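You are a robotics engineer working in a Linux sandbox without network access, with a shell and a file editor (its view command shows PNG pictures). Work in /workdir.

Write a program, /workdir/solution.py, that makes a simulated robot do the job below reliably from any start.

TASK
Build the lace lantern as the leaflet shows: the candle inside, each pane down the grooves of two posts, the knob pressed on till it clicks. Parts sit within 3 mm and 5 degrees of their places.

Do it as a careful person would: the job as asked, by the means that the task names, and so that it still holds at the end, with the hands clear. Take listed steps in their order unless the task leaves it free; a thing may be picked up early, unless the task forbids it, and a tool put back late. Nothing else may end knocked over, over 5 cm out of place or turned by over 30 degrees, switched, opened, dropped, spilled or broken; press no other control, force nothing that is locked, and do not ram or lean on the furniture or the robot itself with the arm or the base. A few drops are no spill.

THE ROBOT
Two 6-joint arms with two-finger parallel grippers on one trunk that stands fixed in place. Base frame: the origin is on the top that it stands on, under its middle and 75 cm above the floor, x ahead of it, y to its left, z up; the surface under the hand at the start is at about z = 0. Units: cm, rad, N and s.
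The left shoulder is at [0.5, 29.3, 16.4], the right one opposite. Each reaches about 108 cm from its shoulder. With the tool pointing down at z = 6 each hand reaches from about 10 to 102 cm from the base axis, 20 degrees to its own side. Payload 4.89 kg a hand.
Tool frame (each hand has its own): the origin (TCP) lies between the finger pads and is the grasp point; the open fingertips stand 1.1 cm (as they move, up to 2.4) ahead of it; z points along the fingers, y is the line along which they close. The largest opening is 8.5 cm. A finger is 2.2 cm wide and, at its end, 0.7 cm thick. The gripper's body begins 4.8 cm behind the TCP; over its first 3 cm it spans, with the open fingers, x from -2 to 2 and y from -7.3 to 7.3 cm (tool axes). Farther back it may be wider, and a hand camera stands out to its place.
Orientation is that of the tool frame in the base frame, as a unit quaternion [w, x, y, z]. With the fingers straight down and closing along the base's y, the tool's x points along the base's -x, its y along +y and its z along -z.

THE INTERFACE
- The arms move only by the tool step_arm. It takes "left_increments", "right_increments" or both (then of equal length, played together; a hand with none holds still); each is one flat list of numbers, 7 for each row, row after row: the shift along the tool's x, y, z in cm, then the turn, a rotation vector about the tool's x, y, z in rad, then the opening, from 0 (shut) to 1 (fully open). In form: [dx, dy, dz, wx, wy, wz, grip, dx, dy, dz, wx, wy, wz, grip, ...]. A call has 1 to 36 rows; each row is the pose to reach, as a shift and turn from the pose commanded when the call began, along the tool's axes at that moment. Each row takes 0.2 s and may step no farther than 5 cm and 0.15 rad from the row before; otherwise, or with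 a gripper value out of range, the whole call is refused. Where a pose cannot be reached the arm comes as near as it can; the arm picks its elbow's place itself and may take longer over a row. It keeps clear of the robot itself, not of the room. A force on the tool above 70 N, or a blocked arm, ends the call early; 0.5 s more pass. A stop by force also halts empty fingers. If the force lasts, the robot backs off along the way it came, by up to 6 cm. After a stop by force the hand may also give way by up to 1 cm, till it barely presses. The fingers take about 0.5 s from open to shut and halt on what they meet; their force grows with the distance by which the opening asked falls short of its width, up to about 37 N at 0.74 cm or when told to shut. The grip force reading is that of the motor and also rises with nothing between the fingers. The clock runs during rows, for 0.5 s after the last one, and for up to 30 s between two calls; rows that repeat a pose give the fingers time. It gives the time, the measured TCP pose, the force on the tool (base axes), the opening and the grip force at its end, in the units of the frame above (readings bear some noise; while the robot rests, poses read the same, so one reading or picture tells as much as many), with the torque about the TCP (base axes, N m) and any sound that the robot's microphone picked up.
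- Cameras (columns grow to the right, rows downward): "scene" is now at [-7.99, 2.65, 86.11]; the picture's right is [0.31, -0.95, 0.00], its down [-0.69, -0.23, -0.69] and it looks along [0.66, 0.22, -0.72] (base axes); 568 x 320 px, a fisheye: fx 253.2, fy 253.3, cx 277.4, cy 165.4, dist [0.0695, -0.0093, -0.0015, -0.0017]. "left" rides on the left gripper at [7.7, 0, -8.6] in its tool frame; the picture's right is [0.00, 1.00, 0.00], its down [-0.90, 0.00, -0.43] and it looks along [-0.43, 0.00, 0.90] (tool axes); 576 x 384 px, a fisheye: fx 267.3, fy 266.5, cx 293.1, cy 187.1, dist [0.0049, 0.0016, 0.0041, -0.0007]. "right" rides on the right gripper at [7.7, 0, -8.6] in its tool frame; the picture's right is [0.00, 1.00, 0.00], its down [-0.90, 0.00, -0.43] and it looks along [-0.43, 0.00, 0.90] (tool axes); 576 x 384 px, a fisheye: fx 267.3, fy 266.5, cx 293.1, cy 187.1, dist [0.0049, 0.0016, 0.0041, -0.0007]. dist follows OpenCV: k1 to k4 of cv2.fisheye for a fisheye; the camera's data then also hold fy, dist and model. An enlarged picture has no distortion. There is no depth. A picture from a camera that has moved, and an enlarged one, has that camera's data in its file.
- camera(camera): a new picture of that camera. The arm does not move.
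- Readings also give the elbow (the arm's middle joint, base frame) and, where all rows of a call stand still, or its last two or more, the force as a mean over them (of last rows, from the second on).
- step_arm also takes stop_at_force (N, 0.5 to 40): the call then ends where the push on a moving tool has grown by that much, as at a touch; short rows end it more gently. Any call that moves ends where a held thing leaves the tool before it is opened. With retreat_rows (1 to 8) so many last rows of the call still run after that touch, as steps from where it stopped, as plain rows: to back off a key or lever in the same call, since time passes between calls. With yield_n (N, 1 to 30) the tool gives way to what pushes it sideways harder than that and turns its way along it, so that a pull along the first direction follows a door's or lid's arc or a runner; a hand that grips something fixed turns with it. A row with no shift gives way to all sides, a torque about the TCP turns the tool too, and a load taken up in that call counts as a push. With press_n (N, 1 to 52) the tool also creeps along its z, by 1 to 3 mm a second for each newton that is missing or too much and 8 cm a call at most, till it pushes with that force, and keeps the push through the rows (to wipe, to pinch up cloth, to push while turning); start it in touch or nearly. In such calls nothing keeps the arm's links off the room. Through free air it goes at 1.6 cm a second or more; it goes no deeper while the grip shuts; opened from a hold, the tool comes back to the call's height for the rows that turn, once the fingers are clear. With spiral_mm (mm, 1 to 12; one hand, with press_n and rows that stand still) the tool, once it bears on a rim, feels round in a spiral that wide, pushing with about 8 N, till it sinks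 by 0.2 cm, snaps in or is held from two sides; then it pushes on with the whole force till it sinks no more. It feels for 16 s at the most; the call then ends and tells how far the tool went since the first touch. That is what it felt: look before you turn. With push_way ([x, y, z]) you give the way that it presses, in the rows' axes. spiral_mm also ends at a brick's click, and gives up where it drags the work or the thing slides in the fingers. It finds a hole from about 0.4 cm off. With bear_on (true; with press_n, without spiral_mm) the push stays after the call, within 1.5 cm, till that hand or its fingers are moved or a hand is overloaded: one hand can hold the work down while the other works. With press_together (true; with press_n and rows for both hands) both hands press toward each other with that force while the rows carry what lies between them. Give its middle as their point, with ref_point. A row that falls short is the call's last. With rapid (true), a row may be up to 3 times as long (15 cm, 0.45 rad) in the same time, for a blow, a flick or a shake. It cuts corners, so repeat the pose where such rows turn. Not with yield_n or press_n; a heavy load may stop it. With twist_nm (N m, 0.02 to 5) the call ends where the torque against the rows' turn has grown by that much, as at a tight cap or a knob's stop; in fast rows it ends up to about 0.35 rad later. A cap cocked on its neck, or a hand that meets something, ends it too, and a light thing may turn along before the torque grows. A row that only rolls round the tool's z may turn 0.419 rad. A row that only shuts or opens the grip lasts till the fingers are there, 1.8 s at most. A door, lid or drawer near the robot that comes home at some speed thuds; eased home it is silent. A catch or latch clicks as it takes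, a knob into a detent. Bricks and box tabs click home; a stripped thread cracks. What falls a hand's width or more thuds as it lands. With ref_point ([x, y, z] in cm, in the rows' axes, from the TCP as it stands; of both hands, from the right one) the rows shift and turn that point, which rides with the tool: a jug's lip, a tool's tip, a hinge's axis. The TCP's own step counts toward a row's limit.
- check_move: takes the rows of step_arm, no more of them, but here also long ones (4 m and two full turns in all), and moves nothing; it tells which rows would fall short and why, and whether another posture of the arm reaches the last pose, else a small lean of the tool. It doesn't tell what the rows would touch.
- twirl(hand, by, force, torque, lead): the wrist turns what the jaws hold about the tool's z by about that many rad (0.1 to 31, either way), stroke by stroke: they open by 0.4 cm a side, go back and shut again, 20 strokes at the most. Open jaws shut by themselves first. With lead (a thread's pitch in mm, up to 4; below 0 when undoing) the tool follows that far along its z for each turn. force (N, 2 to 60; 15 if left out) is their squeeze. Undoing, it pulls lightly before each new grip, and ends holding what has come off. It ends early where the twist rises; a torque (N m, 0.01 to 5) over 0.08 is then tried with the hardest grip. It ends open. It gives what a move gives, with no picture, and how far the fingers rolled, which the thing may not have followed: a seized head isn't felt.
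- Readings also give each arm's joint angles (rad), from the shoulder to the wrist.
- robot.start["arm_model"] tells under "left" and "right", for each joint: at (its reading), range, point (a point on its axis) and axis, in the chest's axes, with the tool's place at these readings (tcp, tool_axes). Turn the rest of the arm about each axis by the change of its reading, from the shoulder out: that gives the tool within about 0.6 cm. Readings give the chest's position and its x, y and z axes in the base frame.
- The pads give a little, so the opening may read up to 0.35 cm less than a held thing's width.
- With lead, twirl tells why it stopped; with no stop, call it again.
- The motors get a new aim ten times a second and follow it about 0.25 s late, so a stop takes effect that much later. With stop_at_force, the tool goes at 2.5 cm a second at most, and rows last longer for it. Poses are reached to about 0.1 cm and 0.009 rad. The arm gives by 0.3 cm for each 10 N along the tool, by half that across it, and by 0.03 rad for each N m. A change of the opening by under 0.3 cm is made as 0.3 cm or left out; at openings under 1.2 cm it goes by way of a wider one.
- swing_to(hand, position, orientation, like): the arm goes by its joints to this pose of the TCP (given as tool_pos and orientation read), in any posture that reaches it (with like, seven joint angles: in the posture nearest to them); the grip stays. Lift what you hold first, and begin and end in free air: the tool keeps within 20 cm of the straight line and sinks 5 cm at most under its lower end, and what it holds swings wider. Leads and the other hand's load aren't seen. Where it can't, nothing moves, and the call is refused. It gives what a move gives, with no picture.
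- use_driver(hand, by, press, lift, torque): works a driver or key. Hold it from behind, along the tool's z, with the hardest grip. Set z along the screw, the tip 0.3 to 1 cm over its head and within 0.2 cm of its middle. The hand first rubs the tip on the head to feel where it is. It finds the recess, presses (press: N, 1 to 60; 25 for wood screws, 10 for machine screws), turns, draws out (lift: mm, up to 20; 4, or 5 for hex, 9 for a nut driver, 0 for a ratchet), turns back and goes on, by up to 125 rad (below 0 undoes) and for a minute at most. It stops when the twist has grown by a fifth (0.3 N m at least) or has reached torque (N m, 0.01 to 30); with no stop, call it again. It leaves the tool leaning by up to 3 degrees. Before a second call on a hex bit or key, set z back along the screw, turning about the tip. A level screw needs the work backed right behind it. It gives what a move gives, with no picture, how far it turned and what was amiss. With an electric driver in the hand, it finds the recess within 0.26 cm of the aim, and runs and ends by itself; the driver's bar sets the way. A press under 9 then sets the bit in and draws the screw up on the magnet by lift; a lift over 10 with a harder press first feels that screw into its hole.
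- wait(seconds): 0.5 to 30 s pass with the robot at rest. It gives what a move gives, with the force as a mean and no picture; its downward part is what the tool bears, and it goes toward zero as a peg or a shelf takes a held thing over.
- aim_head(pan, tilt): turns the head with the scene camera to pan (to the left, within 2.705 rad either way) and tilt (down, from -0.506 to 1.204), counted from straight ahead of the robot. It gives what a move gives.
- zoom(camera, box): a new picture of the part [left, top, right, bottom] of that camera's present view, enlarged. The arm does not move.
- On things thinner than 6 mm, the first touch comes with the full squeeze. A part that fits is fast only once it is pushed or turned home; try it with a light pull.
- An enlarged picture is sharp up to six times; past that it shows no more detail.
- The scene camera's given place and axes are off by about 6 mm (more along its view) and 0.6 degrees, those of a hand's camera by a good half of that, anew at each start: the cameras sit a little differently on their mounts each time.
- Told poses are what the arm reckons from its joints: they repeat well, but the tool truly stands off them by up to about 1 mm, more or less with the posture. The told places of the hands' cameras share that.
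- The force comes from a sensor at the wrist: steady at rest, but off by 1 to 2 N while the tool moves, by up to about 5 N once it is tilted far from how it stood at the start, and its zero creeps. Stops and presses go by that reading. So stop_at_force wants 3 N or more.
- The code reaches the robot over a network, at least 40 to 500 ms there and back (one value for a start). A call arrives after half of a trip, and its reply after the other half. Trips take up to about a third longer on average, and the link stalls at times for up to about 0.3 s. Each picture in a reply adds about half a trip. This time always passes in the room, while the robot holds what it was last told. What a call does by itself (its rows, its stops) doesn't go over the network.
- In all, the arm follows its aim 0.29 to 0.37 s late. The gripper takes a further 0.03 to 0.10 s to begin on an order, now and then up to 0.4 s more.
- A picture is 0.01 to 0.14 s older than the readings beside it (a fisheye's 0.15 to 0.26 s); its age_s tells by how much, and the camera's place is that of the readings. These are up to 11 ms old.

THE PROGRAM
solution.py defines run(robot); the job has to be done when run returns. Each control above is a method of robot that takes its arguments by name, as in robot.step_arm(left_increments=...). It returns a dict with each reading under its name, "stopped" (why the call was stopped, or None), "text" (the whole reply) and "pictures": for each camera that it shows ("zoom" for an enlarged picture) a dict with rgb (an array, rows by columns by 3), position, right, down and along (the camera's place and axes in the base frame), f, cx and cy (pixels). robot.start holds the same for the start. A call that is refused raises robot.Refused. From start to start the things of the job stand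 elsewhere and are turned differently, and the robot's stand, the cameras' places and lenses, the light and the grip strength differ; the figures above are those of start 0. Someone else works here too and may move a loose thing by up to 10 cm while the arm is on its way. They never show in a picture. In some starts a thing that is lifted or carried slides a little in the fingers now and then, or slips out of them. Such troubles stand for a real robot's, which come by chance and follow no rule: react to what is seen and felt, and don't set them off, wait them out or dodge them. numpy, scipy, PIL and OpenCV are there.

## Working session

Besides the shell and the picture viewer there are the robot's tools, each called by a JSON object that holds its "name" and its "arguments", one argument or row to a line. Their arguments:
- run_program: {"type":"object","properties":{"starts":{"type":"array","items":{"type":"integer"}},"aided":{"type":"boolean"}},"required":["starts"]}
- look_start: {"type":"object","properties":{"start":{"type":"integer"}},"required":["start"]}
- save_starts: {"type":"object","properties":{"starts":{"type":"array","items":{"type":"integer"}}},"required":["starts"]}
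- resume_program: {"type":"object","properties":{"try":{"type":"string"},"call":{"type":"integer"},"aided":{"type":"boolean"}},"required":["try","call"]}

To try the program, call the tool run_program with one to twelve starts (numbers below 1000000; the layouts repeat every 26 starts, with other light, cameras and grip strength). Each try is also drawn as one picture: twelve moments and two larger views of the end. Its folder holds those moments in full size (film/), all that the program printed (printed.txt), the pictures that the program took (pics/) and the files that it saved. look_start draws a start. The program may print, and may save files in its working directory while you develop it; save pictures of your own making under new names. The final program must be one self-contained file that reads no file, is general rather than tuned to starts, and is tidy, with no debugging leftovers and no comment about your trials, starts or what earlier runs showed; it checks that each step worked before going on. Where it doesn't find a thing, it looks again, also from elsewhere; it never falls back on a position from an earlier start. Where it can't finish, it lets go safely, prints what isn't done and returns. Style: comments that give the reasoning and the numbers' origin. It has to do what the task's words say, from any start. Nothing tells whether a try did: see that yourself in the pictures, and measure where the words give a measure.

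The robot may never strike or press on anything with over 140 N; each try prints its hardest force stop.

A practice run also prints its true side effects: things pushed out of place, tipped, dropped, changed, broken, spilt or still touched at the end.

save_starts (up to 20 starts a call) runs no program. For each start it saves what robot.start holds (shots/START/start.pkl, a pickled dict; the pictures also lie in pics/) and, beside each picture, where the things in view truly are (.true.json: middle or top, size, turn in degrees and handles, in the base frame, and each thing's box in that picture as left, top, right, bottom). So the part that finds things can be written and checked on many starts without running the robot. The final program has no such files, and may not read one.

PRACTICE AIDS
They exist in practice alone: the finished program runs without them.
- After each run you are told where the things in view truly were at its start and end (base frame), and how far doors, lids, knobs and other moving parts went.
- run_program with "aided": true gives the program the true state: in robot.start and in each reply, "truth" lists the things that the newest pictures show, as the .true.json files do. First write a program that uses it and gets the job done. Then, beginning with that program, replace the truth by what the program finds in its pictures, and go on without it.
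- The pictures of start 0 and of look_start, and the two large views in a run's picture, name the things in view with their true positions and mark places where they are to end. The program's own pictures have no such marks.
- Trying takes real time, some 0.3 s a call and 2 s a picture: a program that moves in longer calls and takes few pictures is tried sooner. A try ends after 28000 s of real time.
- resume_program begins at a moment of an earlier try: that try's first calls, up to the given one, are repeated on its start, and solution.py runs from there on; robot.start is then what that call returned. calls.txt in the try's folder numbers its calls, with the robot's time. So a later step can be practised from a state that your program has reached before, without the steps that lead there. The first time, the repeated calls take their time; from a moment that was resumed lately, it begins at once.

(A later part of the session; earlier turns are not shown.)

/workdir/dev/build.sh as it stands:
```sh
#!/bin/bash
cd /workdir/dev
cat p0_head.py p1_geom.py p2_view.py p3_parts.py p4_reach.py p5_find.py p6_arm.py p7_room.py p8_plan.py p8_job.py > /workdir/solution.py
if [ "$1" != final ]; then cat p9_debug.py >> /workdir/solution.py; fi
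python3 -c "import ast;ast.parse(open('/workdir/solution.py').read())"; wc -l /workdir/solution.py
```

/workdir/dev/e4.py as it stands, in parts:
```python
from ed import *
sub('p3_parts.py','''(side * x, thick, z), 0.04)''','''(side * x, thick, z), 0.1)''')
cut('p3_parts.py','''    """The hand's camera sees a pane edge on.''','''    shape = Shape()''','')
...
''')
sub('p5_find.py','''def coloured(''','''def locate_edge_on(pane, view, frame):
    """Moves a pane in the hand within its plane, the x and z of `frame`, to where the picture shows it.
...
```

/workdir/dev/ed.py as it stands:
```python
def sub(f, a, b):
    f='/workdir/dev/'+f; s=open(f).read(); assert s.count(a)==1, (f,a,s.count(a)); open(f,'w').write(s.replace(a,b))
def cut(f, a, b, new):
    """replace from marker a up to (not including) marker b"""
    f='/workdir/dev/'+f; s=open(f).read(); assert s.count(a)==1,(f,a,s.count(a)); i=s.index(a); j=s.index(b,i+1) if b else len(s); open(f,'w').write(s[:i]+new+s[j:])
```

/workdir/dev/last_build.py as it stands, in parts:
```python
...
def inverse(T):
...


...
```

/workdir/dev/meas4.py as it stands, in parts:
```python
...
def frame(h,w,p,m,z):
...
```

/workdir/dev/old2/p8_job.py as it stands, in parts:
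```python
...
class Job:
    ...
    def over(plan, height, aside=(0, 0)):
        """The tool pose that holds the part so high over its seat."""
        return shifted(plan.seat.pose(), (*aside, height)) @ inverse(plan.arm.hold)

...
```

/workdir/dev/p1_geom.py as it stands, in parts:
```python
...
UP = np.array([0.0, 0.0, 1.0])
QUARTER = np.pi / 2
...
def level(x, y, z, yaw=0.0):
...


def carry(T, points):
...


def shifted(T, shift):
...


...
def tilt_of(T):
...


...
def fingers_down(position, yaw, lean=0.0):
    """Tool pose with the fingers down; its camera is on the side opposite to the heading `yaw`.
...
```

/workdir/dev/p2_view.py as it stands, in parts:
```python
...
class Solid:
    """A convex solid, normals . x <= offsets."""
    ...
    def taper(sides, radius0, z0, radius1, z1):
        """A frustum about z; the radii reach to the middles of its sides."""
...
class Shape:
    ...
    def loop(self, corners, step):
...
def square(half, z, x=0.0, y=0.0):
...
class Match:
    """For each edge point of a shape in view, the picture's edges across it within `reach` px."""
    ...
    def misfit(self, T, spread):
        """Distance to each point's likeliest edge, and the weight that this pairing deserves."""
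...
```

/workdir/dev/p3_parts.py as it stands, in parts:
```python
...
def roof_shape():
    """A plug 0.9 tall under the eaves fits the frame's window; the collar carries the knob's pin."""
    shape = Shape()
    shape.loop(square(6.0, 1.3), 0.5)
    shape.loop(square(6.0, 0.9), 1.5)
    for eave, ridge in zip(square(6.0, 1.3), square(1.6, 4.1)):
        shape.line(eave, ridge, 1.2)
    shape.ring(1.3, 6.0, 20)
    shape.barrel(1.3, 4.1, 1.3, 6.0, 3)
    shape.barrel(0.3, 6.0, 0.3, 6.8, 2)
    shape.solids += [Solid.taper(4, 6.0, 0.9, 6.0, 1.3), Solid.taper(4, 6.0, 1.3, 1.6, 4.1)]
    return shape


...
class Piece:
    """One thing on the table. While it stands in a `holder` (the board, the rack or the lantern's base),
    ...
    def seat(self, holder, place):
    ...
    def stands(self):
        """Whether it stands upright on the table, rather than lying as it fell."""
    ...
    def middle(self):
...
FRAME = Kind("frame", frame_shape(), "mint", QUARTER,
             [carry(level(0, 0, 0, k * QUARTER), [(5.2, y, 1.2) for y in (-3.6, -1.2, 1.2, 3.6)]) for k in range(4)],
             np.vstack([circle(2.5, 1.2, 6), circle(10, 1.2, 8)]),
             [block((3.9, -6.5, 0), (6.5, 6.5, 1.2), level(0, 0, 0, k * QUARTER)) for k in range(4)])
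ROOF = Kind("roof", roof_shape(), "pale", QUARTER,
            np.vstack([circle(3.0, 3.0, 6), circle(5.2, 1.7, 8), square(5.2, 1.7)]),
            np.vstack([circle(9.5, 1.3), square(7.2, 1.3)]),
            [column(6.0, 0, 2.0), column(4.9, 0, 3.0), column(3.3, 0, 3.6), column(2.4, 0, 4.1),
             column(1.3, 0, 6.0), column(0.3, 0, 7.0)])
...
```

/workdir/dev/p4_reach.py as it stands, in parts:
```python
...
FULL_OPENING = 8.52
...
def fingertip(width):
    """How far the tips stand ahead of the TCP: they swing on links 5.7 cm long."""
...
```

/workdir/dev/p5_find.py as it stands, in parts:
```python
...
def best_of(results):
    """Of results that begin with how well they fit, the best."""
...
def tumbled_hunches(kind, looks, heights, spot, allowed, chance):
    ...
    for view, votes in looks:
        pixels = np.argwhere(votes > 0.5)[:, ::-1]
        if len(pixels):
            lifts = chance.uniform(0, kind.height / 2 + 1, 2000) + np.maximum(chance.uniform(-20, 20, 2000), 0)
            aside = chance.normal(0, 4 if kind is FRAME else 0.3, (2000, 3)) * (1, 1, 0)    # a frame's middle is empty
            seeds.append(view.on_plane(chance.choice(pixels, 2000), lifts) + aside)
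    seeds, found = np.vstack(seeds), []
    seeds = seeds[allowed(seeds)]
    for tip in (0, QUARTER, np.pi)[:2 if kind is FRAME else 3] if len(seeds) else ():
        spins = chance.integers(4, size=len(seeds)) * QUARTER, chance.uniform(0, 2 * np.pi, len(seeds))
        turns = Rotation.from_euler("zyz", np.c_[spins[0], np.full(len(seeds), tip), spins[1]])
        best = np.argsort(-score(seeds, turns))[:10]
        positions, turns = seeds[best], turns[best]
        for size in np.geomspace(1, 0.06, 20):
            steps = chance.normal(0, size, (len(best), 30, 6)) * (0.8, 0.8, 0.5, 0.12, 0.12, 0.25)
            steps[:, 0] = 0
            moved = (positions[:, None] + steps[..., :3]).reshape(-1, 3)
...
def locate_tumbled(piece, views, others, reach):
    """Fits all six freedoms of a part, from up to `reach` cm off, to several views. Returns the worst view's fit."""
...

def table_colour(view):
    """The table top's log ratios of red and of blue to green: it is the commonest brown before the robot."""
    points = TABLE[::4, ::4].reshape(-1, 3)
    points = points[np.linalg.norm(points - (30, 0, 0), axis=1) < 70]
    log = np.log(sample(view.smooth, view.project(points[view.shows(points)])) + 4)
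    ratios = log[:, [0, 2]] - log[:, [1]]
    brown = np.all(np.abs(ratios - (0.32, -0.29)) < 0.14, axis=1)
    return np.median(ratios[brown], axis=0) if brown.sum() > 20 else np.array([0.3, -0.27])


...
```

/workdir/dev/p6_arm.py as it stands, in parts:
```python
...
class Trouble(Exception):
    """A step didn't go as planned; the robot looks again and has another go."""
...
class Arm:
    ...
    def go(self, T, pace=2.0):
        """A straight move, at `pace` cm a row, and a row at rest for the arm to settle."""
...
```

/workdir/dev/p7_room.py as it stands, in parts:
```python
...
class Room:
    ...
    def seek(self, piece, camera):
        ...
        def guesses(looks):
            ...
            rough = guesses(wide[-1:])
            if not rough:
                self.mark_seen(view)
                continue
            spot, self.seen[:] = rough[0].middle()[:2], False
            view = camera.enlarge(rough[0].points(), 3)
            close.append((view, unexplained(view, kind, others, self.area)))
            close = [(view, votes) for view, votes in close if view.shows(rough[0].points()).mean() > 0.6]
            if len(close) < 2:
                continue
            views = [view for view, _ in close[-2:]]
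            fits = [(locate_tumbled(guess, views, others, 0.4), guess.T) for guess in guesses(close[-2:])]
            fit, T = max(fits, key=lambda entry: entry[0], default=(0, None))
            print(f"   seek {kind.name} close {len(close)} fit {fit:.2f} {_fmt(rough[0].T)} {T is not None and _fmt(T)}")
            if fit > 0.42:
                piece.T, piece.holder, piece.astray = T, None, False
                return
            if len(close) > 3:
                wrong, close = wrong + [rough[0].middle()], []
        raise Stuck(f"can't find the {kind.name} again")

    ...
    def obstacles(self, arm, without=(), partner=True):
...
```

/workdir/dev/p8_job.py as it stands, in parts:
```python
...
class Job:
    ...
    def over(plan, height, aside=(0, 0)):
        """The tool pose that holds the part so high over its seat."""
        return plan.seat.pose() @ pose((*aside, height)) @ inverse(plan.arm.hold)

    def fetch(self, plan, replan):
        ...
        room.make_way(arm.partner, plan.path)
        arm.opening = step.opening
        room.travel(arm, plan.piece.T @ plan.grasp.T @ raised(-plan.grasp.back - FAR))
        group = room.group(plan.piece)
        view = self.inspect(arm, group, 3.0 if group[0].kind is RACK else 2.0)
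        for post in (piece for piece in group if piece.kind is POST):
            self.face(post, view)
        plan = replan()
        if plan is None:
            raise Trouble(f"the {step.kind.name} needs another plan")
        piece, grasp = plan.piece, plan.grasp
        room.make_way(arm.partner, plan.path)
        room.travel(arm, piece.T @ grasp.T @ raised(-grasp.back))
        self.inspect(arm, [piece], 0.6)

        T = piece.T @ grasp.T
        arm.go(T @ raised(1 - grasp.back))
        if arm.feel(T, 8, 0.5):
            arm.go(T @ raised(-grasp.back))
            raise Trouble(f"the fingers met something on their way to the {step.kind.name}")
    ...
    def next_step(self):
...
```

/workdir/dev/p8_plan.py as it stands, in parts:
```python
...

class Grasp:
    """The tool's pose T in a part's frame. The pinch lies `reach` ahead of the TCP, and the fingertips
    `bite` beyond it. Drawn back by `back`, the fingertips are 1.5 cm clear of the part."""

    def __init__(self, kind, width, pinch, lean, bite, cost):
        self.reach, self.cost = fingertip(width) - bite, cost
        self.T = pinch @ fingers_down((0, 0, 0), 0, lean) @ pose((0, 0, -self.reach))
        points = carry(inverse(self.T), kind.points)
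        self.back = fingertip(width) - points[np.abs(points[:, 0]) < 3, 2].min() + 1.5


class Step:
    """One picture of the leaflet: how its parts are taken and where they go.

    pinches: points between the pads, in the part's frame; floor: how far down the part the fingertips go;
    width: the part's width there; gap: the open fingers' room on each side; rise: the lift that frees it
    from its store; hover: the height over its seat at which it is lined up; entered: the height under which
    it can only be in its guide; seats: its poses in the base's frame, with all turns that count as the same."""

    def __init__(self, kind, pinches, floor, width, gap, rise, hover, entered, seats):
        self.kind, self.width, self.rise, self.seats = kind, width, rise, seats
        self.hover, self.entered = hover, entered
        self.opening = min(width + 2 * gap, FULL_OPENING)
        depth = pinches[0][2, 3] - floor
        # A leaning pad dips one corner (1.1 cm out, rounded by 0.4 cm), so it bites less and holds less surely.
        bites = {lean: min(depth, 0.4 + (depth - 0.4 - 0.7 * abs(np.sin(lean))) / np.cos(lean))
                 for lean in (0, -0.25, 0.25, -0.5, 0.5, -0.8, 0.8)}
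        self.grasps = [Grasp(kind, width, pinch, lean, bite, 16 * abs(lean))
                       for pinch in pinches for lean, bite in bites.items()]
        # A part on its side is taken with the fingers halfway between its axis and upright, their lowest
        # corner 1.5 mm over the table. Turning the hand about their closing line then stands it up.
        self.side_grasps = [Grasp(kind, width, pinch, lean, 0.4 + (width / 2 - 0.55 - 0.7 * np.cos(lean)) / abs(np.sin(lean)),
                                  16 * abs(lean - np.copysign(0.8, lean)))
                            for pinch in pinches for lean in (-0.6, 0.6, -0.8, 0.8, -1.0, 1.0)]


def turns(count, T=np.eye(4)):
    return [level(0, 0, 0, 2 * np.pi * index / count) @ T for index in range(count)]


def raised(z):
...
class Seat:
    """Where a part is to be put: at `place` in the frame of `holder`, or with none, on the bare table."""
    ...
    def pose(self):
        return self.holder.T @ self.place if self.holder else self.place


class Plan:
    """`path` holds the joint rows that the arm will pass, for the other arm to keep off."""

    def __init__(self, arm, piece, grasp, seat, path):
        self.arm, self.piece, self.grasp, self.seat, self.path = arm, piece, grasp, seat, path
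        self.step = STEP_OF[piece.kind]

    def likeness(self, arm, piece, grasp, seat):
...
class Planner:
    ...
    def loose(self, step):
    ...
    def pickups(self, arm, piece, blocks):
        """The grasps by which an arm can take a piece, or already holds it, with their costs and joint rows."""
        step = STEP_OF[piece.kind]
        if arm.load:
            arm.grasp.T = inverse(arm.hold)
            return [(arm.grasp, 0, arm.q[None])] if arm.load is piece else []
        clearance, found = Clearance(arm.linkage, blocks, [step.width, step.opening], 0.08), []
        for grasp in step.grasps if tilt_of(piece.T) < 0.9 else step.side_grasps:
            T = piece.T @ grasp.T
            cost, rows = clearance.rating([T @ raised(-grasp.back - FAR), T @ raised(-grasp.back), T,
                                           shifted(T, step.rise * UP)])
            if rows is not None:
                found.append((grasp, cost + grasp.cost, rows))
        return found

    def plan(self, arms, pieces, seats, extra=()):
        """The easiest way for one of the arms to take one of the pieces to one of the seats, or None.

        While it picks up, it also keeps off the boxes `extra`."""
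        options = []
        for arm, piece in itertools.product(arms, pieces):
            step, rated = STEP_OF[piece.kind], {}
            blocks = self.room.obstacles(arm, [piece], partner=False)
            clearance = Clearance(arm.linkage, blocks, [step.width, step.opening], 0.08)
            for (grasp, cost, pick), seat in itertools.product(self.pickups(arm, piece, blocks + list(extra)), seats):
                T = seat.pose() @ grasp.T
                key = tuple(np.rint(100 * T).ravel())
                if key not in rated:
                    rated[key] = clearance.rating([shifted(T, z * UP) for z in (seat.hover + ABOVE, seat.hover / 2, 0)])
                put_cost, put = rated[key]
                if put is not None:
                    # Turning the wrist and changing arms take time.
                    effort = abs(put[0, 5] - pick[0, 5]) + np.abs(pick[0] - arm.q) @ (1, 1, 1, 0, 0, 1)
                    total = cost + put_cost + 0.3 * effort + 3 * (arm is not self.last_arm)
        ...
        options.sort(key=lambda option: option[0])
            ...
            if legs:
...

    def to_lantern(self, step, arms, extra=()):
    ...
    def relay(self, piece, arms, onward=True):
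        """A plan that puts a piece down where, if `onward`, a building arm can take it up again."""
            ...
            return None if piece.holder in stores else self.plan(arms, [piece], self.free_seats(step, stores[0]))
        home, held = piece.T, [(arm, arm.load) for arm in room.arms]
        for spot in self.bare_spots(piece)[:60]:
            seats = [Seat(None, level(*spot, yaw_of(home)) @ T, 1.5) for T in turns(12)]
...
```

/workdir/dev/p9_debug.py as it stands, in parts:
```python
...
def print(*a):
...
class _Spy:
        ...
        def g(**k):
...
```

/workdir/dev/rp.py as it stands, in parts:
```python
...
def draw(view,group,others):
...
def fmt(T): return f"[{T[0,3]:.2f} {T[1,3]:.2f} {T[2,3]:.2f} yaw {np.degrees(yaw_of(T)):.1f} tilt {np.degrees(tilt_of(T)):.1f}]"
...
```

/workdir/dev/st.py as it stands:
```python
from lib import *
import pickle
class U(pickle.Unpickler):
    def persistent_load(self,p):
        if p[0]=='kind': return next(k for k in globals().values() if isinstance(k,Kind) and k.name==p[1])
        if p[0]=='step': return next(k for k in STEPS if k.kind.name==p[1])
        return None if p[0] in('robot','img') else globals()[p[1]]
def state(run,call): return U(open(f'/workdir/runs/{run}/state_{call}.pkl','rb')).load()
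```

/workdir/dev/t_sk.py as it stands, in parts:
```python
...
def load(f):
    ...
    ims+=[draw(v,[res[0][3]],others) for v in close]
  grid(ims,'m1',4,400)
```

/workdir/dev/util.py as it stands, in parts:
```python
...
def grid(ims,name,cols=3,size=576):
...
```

View /workdir/pics/m1.png

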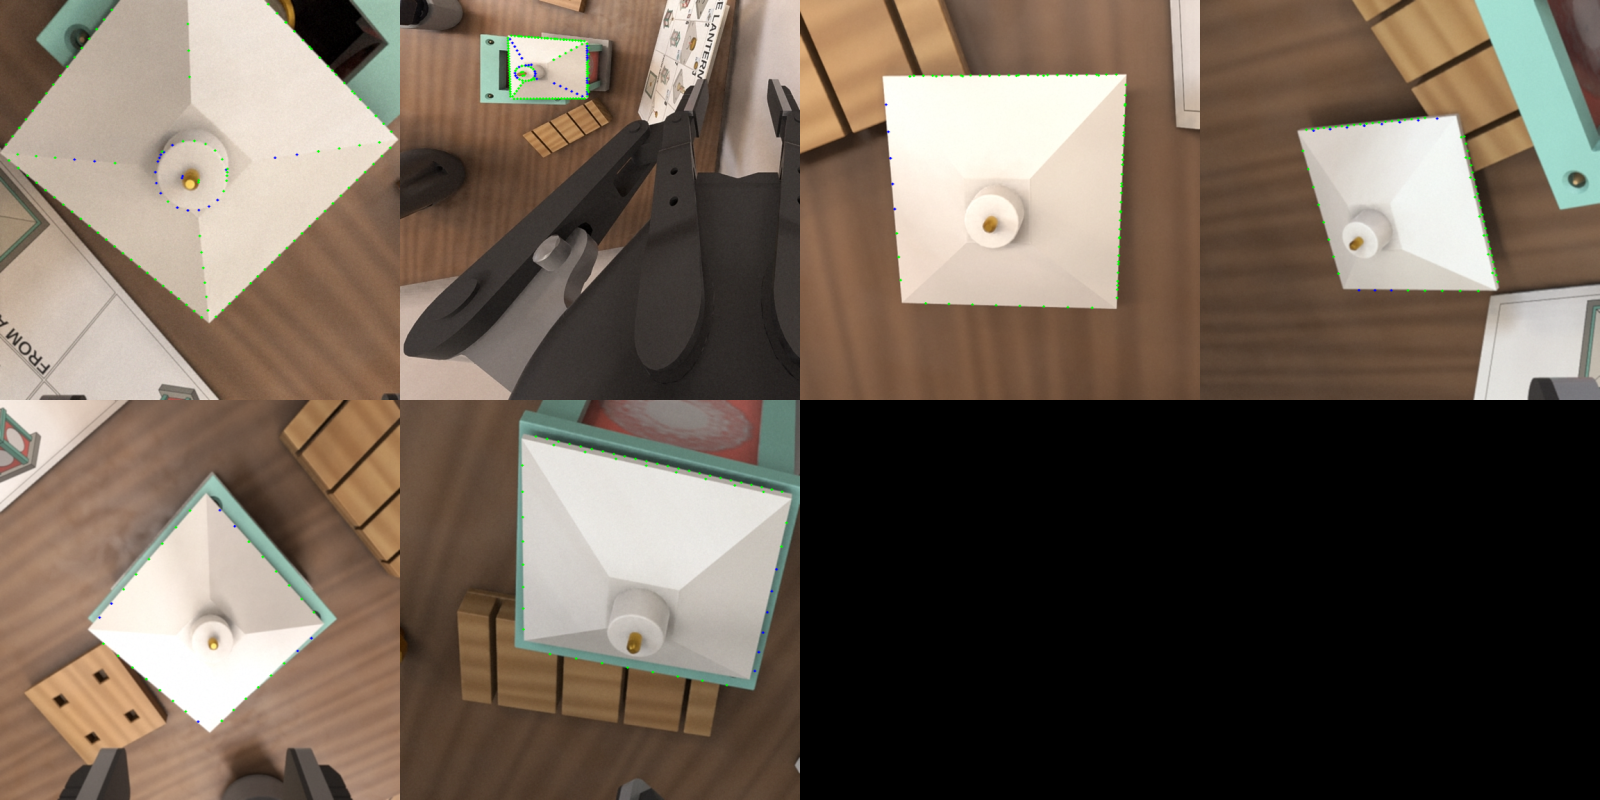

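```bash
cd /workdir/dev; ls ../runs/026_start{25,41,38,48,40,43}/seek* | tr '\n' ' '; python3 t_sk.py 026_start25/seek_478.pkl 026_start41/$(ls ../runs/026_start41 | grep seek | tail -1) 026_start38/$(ls ../runs/026_start38 | grep seek | tail -1) 026_start48/$(ls ../runs/026_start48 | grep seek | tail -1) 026_start40/$(ls ../runs/026_start40 | grep seek | tail -1) 026_start43/$(ls ../runs/026_start43 | grep seek | tail -1) | grep -A1 found | cut -c1-170
```

```text
../runs/026_start25/seek_432.pkl ../runs/026_start25/seek_478.pkl ../runs/026_start38/seek_294.pkl ../runs/026_start38/seek_376.pkl ../runs/026_start38/seek_482.pkl ../runs/026_start40/seek_279.pkl ../runs/026_start40/seek_327.pkl ../runs/026_start40/seek_374.pkl ../runs/026_start41/seek_277.pkl ../runs/026_start41/seek_334.pkl ../runs/026_start43/seek_282.pkl ../runs/026_start48/seek_275.pkl ../runs/026_start48/seek_305.pkl ../runs/026_start48/seek_358.pkl 026_start25/seek_478.pkl 4 found [34.39 -19.17 5.25 yaw -123.5 tilt 134.8]
  0.71 #15 [34.44 -19.03 5.47 yaw -121.3 tilt 142.9] -> [34.40 -19.14 5.31 yaw -123.3 tilt 135.3] mid [ 33.037 -21.188   2.822]
--
026_start41/seek_334.pkl 9 found [34.17 -14.22 5.08 yaw 7.6 tilt 135.0]
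  0.31 #8 [32.99 -13.86 3.95 yaw -83.9 tilt 48.1] -> [32.78 -14.03 3.91 yaw -82.5 tilt 44.9] mid [ 35.23 -13.72   6.39]
--
026_start38/seek_482.pkl 8 found [21.42 -19.23 1.39 yaw -145.5 tilt 92.0]
  0.47 #0 [21.44 -19.34 1.28 yaw 44.4 tilt 82.8] -> [21.42 -19.22 1.38 yaw 43.7 tilt 91.7] mid [ 20.335 -18.097   1.332]
--
026_start48/seek_358.pkl 8 found [3.62 -4.00 1.61 yaw -118.9 tilt 91.3]
  0.54 #9 [3.56 -3.95 1.46 yaw 81.4 tilt 87.8] -> [3.62 -4.00 1.61 yaw 48.9 tilt 91.2] mid [ 4.994 -4.754  1.581]
--
026_start40/seek_374.pkl 5 found [32.50 -20.32 0.14 yaw -104.9 tilt 1.1]
  0.60 #3 [32.45 -20.88 0.49 yaw 103.8 tilt 17.6] -> [32.52 -20.34 0.15 yaw 102.1 tilt 1.6] mid [ 32.504 -20.297   1.71 ]
--
026_start43/seek_282.pkl 6 found [34.59 -3.30 10.33 yaw 140.3 tilt 105.5]
  0.46 #0 [35.15 -3.92 9.90 yaw -39.3 tilt 105.4] -> [34.67 -3.36 10.38 yaw -39.6 tilt 105.5] mid [34.359 -3.848 10.217]
```

View /workdir/pics/m1.png

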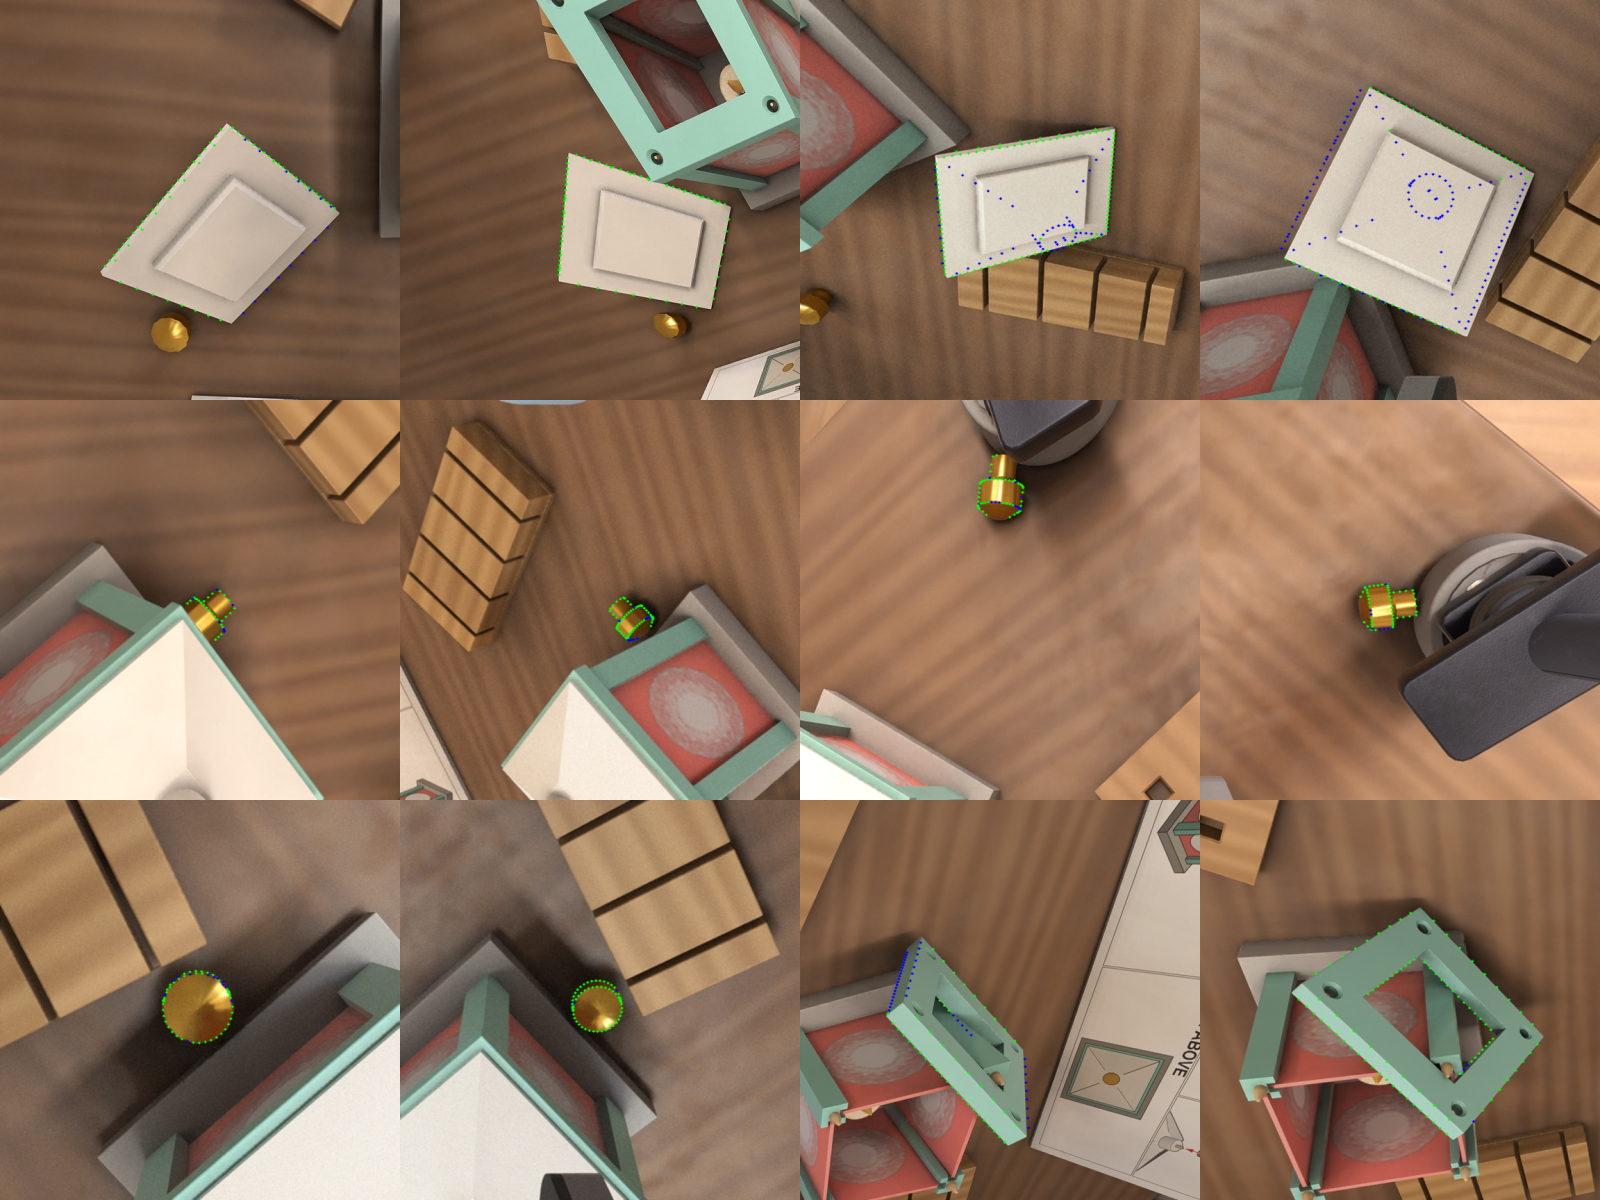

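```bash
cd /workdir/dev; cat > x_plug.py <<'E'
__name__='x'
exec(open('/workdir/dev/t_sk.py').read())
for f in ('026_start25/seek_478.pkl','026_start41/seek_334.pkl'):
    room,piece,lost,views=load(f); close=[v for v in views if v.fisheye is None][-2:]
    for z in (0,0.2,0.9):
        out=[]
        for h in np.arange(3.3,4.0,0.05):
            s=Shape(); s.loop(square(h,z),0.5); s.solids=ROOF.shape.solids+[Solid.taper(4,h,0,h,0.9)]*(z>0.5)
            out.append(np.mean([Match(v,s,piece.T,4).misfit(piece.T,1.5)[1].mean() for v in close]))
        print(z,np.round(out,2))
im=close[1].rgb[:,:,::-1]; cv2.imwrite('/workdir/pics/m1.png',np.hstack([v.rgb[:,:,::-1] for v in close]))
E
python3 x_plug.py
```

```text
0 [0.01 0.01 0.03 0.08 0.16 0.26 0.4  0.41 0.25 0.14 0.1  0.15 0.28 0.41 0.35]
0.2 [0.   0.   0.01 0.04 0.1  0.17 0.26 0.34 0.4  0.27 0.16 0.18 0.32 0.33 0.43]
0.9 [0.08 0.25 0.37 0.2  0.15 0.09 0.07 0.1  0.23 0.38 0.62 0.43 0.19 0.3  0.41]
0 [0.03 0.02 0.05 0.08 0.13 0.21 0.36 0.39 0.24 0.12 0.11 0.2  0.27 0.33 0.34]
0.2 [0.02 0.02 0.03 0.04 0.11 0.12 0.19 0.29 0.33 0.22 0.23 0.26 0.28 0.35 0.28]
0.9 [0.21 0.17 0.26 0.36 0.22 0.11 0.13 0.19 0.21 0.22 0.49 0.49 0.31 0.27 0.21]
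```

```bash
cd /workdir/dev; python3 - <<'E'
from ed import *
sub('p3_parts.py','''    shape.loop(square(6.0, 0.9), 1.5)
''','''    shape.loop(square(6.0, 0.9), 1.5)
    shape.loop(square(3.82, 0.9), 1.0)
    shape.loop(square(3.62, 0.0), 1.0)
''')
sub('p3_parts.py','''    shape.solids += [Solid.taper(4, 6.0, 0.9, 6.0, 1.3), Solid.taper(4, 6.0, 1.3, 1.6, 4.1)]''',
'''    shape.solids += [Solid.taper(4, 3.62, 0.0, 3.82, 0.9), Solid.taper(4, 6.0, 0.9, 6.0, 1.3),
                     Solid.taper(4, 6.0, 1.3, 1.6, 4.1)]''')
sub('p5_find.py','''    for tip in (0, QUARTER, np.pi)[:2 if kind is FRAME else 3] if len(seeds) else ():''',
'''    # The frame is the same both ways up, and the roof comes to rest on an eave and its pin.
    for tip in {FRAME: (0, QUARTER), ROOF: (0, 2.37)}.get(kind, (0, QUARTER, np.pi)) if len(seeds) else ():''')
sub('p5_find.py','''def table_colour(view):''','''def likeliest(guesses, views, others, chance):
    """Of guesses at a tumbled part, the one that can be fitted best: its fit and its pose.

    A fit may settle on neighbouring edges, so the best one is shaken and fitted again a few times."""
    fit, T = best_of((locate_tumbled(guess, views, others, 0.4), guess.T) for guess in guesses)
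    for shake in chance.normal(0, 1, (12, 6)) * np.repeat([0.3, 0.05], 3):
        guess = Piece(guesses[0].kind, T @ pose(shake[:3], shake[3:]))
        fit, T = best_of([(fit, T), (locate_tumbled(guess, views, others, 0.2), guess.T)])
    return fit, T


def table_colour(view):''')
sub('p7_room.py','''            if len(close) < 2:
                continue
            views = [view for view, _ in close[-2:]]
            fits = [(locate_tumbled(guess, views, others, 0.4), guess.T) for guess in guesses(close[-2:])]
            fit, T = max(fits, key=lambda entry: entry[0], default=(0, None))
''','''            better = guesses(close[-2:]) if len(close) > 1 else []
            fit, T = likeliest(better, [view for view, _ in close[-2:]], others, self.chance) if better else (0, None)
''')
sub('p7_room.py','''                piece.T, piece.holder, piece.astray = T, None, False
''','''                # A round part is given the spin at which its y is level, so that the fingers can close along it.
                piece.T = T if kind.period else T @ level(0, 0, 0, np.arctan2(T[2, 1], T[2, 0]))
                piece.holder, piece.astray = None, False
''')
cut('p8_plan.py','class Grasp:','def turns(','''class Grasp:
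    """The tool's pose T in a part's frame. The pinch lies `reach` ahead of the TCP, and the fingertips
    `bite` beyond it. Drawn back by `back`, the fingertips are 1.5 cm clear of the part."""

    def __init__(self, kind, width, pinch, lean, bite, cost):
        self.reach, self.lean, self.cost = fingertip(width) - bite, lean, cost
        self.T = pinch @ fingers_down((0, 0, 0), 0, lean) @ pose((0, 0, -self.reach))
        x, _, z = carry(inverse(self.T), kind.points).T
        self.back = fingertip(width) - z[np.abs(x) < 3].min() + 1.5
        self.fits = z[np.abs(x) < 2.2].min() > -3.5         # the palm keeps clear of the part


def bite_within(depth, lean):
    """How far leaning fingertips may go past the pinch without getting more than `depth` below it.
    A leaning pad dips one corner, which is 1.1 cm out and rounded by 0.4 cm."""
    return min(depth, 0.4 + (depth - 0.4 - 0.7 * abs(np.sin(lean))) / np.cos(lean))


STEEPEST = 1.05     # leaning farther than 60 degrees, the wrist comes down to the table


class Step:
    """One picture of the leaflet: how its parts are taken and where they go.

    pinches: points between the pads, in the part's frame; floor: how far down the part the fingertips go;
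    width: the part's width there; gap: the open fingers' room on each side; rise: the lift that frees it
    from its store; hover: the height over its seat at which it is lined up; entered: the height under which
    it can only be in its guide; seats: its poses in the base's frame, with all turns that count as the same."""

    def __init__(self, kind, pinches, floor, width, gap, rise, hover, entered, seats):
        self.kind, self.pinches, self.width, self.rise, self.seats = kind, pinches, width, rise, seats
        self.hover, self.entered, self.depth = hover, entered, pinches[0][2, 3] - floor
        self.opening = min(width + 2 * gap, FULL_OPENING)
        # The more the pads lean, the less they bite and the less surely they hold.
        self.upright = [Grasp(kind, width, pinch, lean, bite_within(self.depth, lean), 16 * abs(lean))
                        for pinch in pinches for lean in (0, -0.25, 0.25, -0.5, 0.5, -0.8, 0.8)]

    def grasps(self, T):
        """The grasps for a part at T. If it has fallen over, the fingers close level and stay 1.5 mm over
        what it lies on; turning the hand about their closing line then brings it upright."""
        if tilt_of(T) < 0.6:
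            return self.upright
        grasps, bottom = [], carry(T, self.kind.shape.points)[:, 2].min()
        for pinch, lean in itertools.product(self.pinches, np.arange(-2.2, 2.3, 0.2)):
            tool = T @ pinch @ fingers_down((0, 0, 0), 0, lean)
            slant = np.pi - tilt_of(tool)
            bite = min(bite_within(tool[2, 3] - bottom - 0.15, slant), self.depth)
            if abs(tool[2, 1]) < 0.2 and slant < STEEPEST and bite > 0.4:
                grasps.append(Grasp(self.kind, self.width, pinch, lean, bite, 16 * max(abs(lean), slant)))
        return [grasp for grasp in grasps if grasp.fits]


''')
sub('p8_plan.py','''        return self.holder.T @ self.place if self.holder else self.place
''','''        return self.holder.T @ self.place if self.holder else self.place

    def suited(self, kind, grasp):
        """On the table, a part that the hand can't turn fully upright is set on its edge, to settle from there."""
        excess = grasp.lean - np.clip(grasp.lean, -STEEPEST, STEEPEST)
        if self.holder or not excess:
            return self
        T = self.place @ pose(turn=-excess * grasp.T[:3, 1])
        return Seat(None, shifted(T, -carry(T, kind.shape.points)[:, 2].min() * UP), self.hover)
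''')
sub('p8_plan.py','for grasp in step.grasps if tilt_of(piece.T) < 0.9 else step.side_grasps:','for grasp in step.grasps(piece.T):')
sub('p8_plan.py','''                T = seat.pose() @ grasp.T
''','''                seat = seat.suited(piece.kind, grasp)
                T = seat.pose() @ grasp.T
''')
sub('p8_plan.py','''        home, held = piece.T, [(arm, arm.load) for arm in room.arms]
''','''        if not any(self.pickups(arm, piece, room.obstacles(arm, [piece], partner=False)) for arm in arms):
            return None
        home, held = piece.T, [(arm, arm.load) for arm in room.arms]
''')
sub('p8_job.py','''        return plan.seat.pose() @ pose((*aside, height)) @ inverse(plan.arm.hold)''','''        return shifted(plan.seat.pose(), (*aside, height)) @ inverse(plan.arm.hold)''')
sub('p8_job.py','''        if plan is None:
            raise Trouble(f"no arm can bring''','''        if plan is None:
            # A fallen part may have been measured wrongly, so it is looked at afresh.
            piece.astray = not (piece.holder or piece.stands() or any(arm.load for arm in self.room.arms))
            raise Trouble(f"no arm can bring''')
E
python3 - <<'E'
import re
s=open('/workdir/dev/t_sk.py').read()
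i=s.index("    res=[]"); j=s.index("  grid(ims")
s=s[:i]+"""    t=time.time(); fit,T=likeliest(G,close,others,np.random.default_rng(0)); g=Piece(kind,T); print(f,len(G),f'{fit:.2f}',fmt(T),g.middle(),f'{time.time()-t:.1f}s')
    ims+=[draw(v,[g],others) for v in close]
"""+s[j:]
open('/workdir/dev/t_sk.py','w').write(s)
E
python3 t_sk.py 026_start42/seek_332.pkl 026_start46/seek_352.pkl 026_start49/seek_333.pkl 026_start25/seek_478.pkl 026_start41/seek_334.pkl 026_start48/seek_305.pkl
```

```text
026_start42/seek_332.pkl 20 0.63 [34.84 -2.20 15.47 yaw -166.3 tilt 0.4] [34.856 -2.19  18.967] 1.1s
026_start46/seek_352.pkl 20 0.61 [45.18 -25.78 2.71 yaw -176.9 tilt 6.3] [ 44.8   -25.789   6.187] 1.1s
026_start49/seek_333.pkl 20 0.45 [30.26 -3.51 14.96 yaw -154.1 tilt 5.1] [30.396 -3.788 18.444] 1.1s
026_start25/seek_478.pkl 20 0.67 [34.39 -19.18 5.24 yaw 56.5 tilt 134.8] [ 33.023 -21.256   2.779] 1.1s
026_start41/seek_334.pkl 20 0.51 [34.41 -14.35 5.36 yaw 98.7 tilt 134.0] [ 31.931 -14.806   2.928] 1.1s
026_start48/seek_305.pkl 20 0.51 [21.84 -21.16 15.08 yaw -139.0 tilt 5.4] [ 21.588 -21.366  18.565] 1.1s
```

```bash
cd /workdir/dev; cat > t_rp.py <<'E'
exec(open('/workdir/dev/rp.py').read())
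import sys,os
for run in sys.argv[1:]:
    call=max(int(f[6:-4]) for f in os.listdir('/workdir/runs/'+run) if f.startswith('state_'))
    J=state(run,call); R=J.room; P=J.planner; P.failed=[]; step=J.next_step(); piece=P.loose(step)[0]
    if not piece.kind.period: piece.T=piece.T@level(0,0,0,np.arctan2(piece.T[2,1],piece.T[2,0]))
    t=time.time(); G=step.grasps(piece.T)
    print(run,call,piece.kind.name,fmt(piece.T),'grasps',len(G),sorted({round(float(g.lean),1) for g in G}),[ (a.name,[round(float(g.lean),1) for g,c,r in P.pickups(a,piece,R.obstacles(a,[piece],partner=False))]) for a in R.arms])
    p=P.to_lantern(step,R.arms); how='direct'
    if not p: p=P.relay(piece,R.arms); how='relay'
    print('   ',how,p and (p.arm.name,round(p.grasp.lean,2),round(fingertip(step.width)-p.grasp.reach,2),fmt(piece.T@p.grasp.T),fmt(p.seat.pose()),fmt(p.seat.pose()@p.grasp.T)),f'{time.time()-t:.0f}s')
E
(python3 t_rp.py 026_start25 026_start38 026_start48 026_start43 > /tmp/a.txt & python3 t_rp.py 026_start41 026_start40 026_start45 > /tmp/b.txt; wait); cat /tmp/a.txt /tmp/b.txt | cut -c1-260
```

```text
026_start25 478 roof [34.39 -19.17 5.25 yaw -123.5 tilt 134.8] grasps 2 [-1.4, 1.4] [('left', []), ('right', [])]
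    relay None 0s
026_start38 482 knob [21.42 -19.23 1.39 yaw 133.9 tilt 92.0] grasps 18 [-2.2, -2.0, -1.8, -1.6, -1.4, -1.2, -1.0, -0.8, -0.6, 0.6, 0.8, 1.0, 1.2, 1.4, 1.6, 1.8, 2.0, 2.2] [('left', [-2.2, -2.0, -1.8]), ('right', [-2.2, -2.0, -1.8])]
    relay None 8s
026_start48 358 knob [3.62 -4.00 1.61 yaw -28.7 tilt 91.3] grasps 18 [-2.2, -2.0, -1.8, -1.6, -1.4, -1.2, -1.0, -0.8, -0.6, 0.6, 0.8, 1.0, 1.2, 1.4, 1.6, 1.8, 2.0, 2.2] [('left', []), ('right', [])]
    relay None 0s
026_start43 282 frame [34.59 -3.30 10.33 yaw 140.3 tilt 105.5] grasps 0 [] [('left', []), ('right', [])]
    relay None 0s
026_start41 334 roof [34.17 -14.22 5.08 yaw 7.6 tilt 135.0] grasps 2 [-1.4, 1.4] [('left', []), ('right', [])]
    relay None 0s
026_start40 374 knob [32.50 -20.32 0.00 yaw -135.9 tilt 0.0] grasps 84 [-0.8, -0.5, -0.2, 0.0, 0.2, 0.5, 0.8] [('left', [-0.2]), ('right', [-0.2])]
    direct ('right', -0.25, np.float64(1.36), '[32.56 -20.56 2.96 yaw -75.9 tilt 165.7]', '[30.52 -11.22 20.50 yaw -108.9 tilt 0.0]', '[30.68 -11.41 23.46 yaw -48.9 tilt 165.7]') 0s
026_start45 376 knob [7.36 -4.80 0.00 yaw 0.0 tilt 0.0] grasps 84 [-0.8, -0.5, -0.2, 0.0, 0.2, 0.5, 0.8] [('left', [-0.5, 0.5]), ('right', [])]
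    direct ('left', 0.5, np.float64(1.27), '[7.36 -5.31 2.94 yaw 90.0 tilt 151.4]', '[23.02 -4.82 20.50 yaw 9.8 tilt 0.0]', '[23.11 -5.33 23.44 yaw 99.8 tilt 151.4]') 0s
```

```bash
cd /workdir/dev; python3 - <<'E'
from ed import *
sub('p8_plan.py','''        excess = grasp.lean - np.clip(grasp.lean, -STEEPEST, STEEPEST)
        if self.holder or not excess:
            return self
''','''        if self.holder or -0.9 < grasp.lean < STEEPEST:
            return self
        excess = grasp.lean - np.clip(grasp.lean, -0.65, STEEPEST)       # below 0, the camera hangs under the hand
''')
sub('p8_plan.py','np.arange(-2.2, 2.3, 0.2)','np.arange(-2.6, 2.7, 0.2)')
E
python3 t_rp.py 026_start38 | cut -c1-260; ./build.sh; echo "cup candle" > drop.txt
```

```text
026_start38 482 knob [21.42 -19.23 1.39 yaw 133.9 tilt 92.0] grasps 22 [-2.6, -2.4, -2.2, -2.0, -1.8, -1.6, -1.4, -1.2, -1.0, -0.8, -0.6, 0.6, 0.8, 1.0, 1.2, 1.4, 1.6, 1.8, 2.0, 2.2, 2.4, 2.6] [('left', [2.4, -2.2, -2.0, -1.8]), ('right', [2.4, -2.2, -2.0, -1.
    relay ('left', np.float64(-2.0), np.float64(1.03), '[20.39 -18.15 2.54 yaw -46.1 tilt 157.4]', '[18.50 -30.00 1.04 yaw -16.1 tilt 77.3]', '[17.39 -29.68 2.52 yaw -16.1 tilt 142.8]') 0s
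2491 /workdir/solution.py
```

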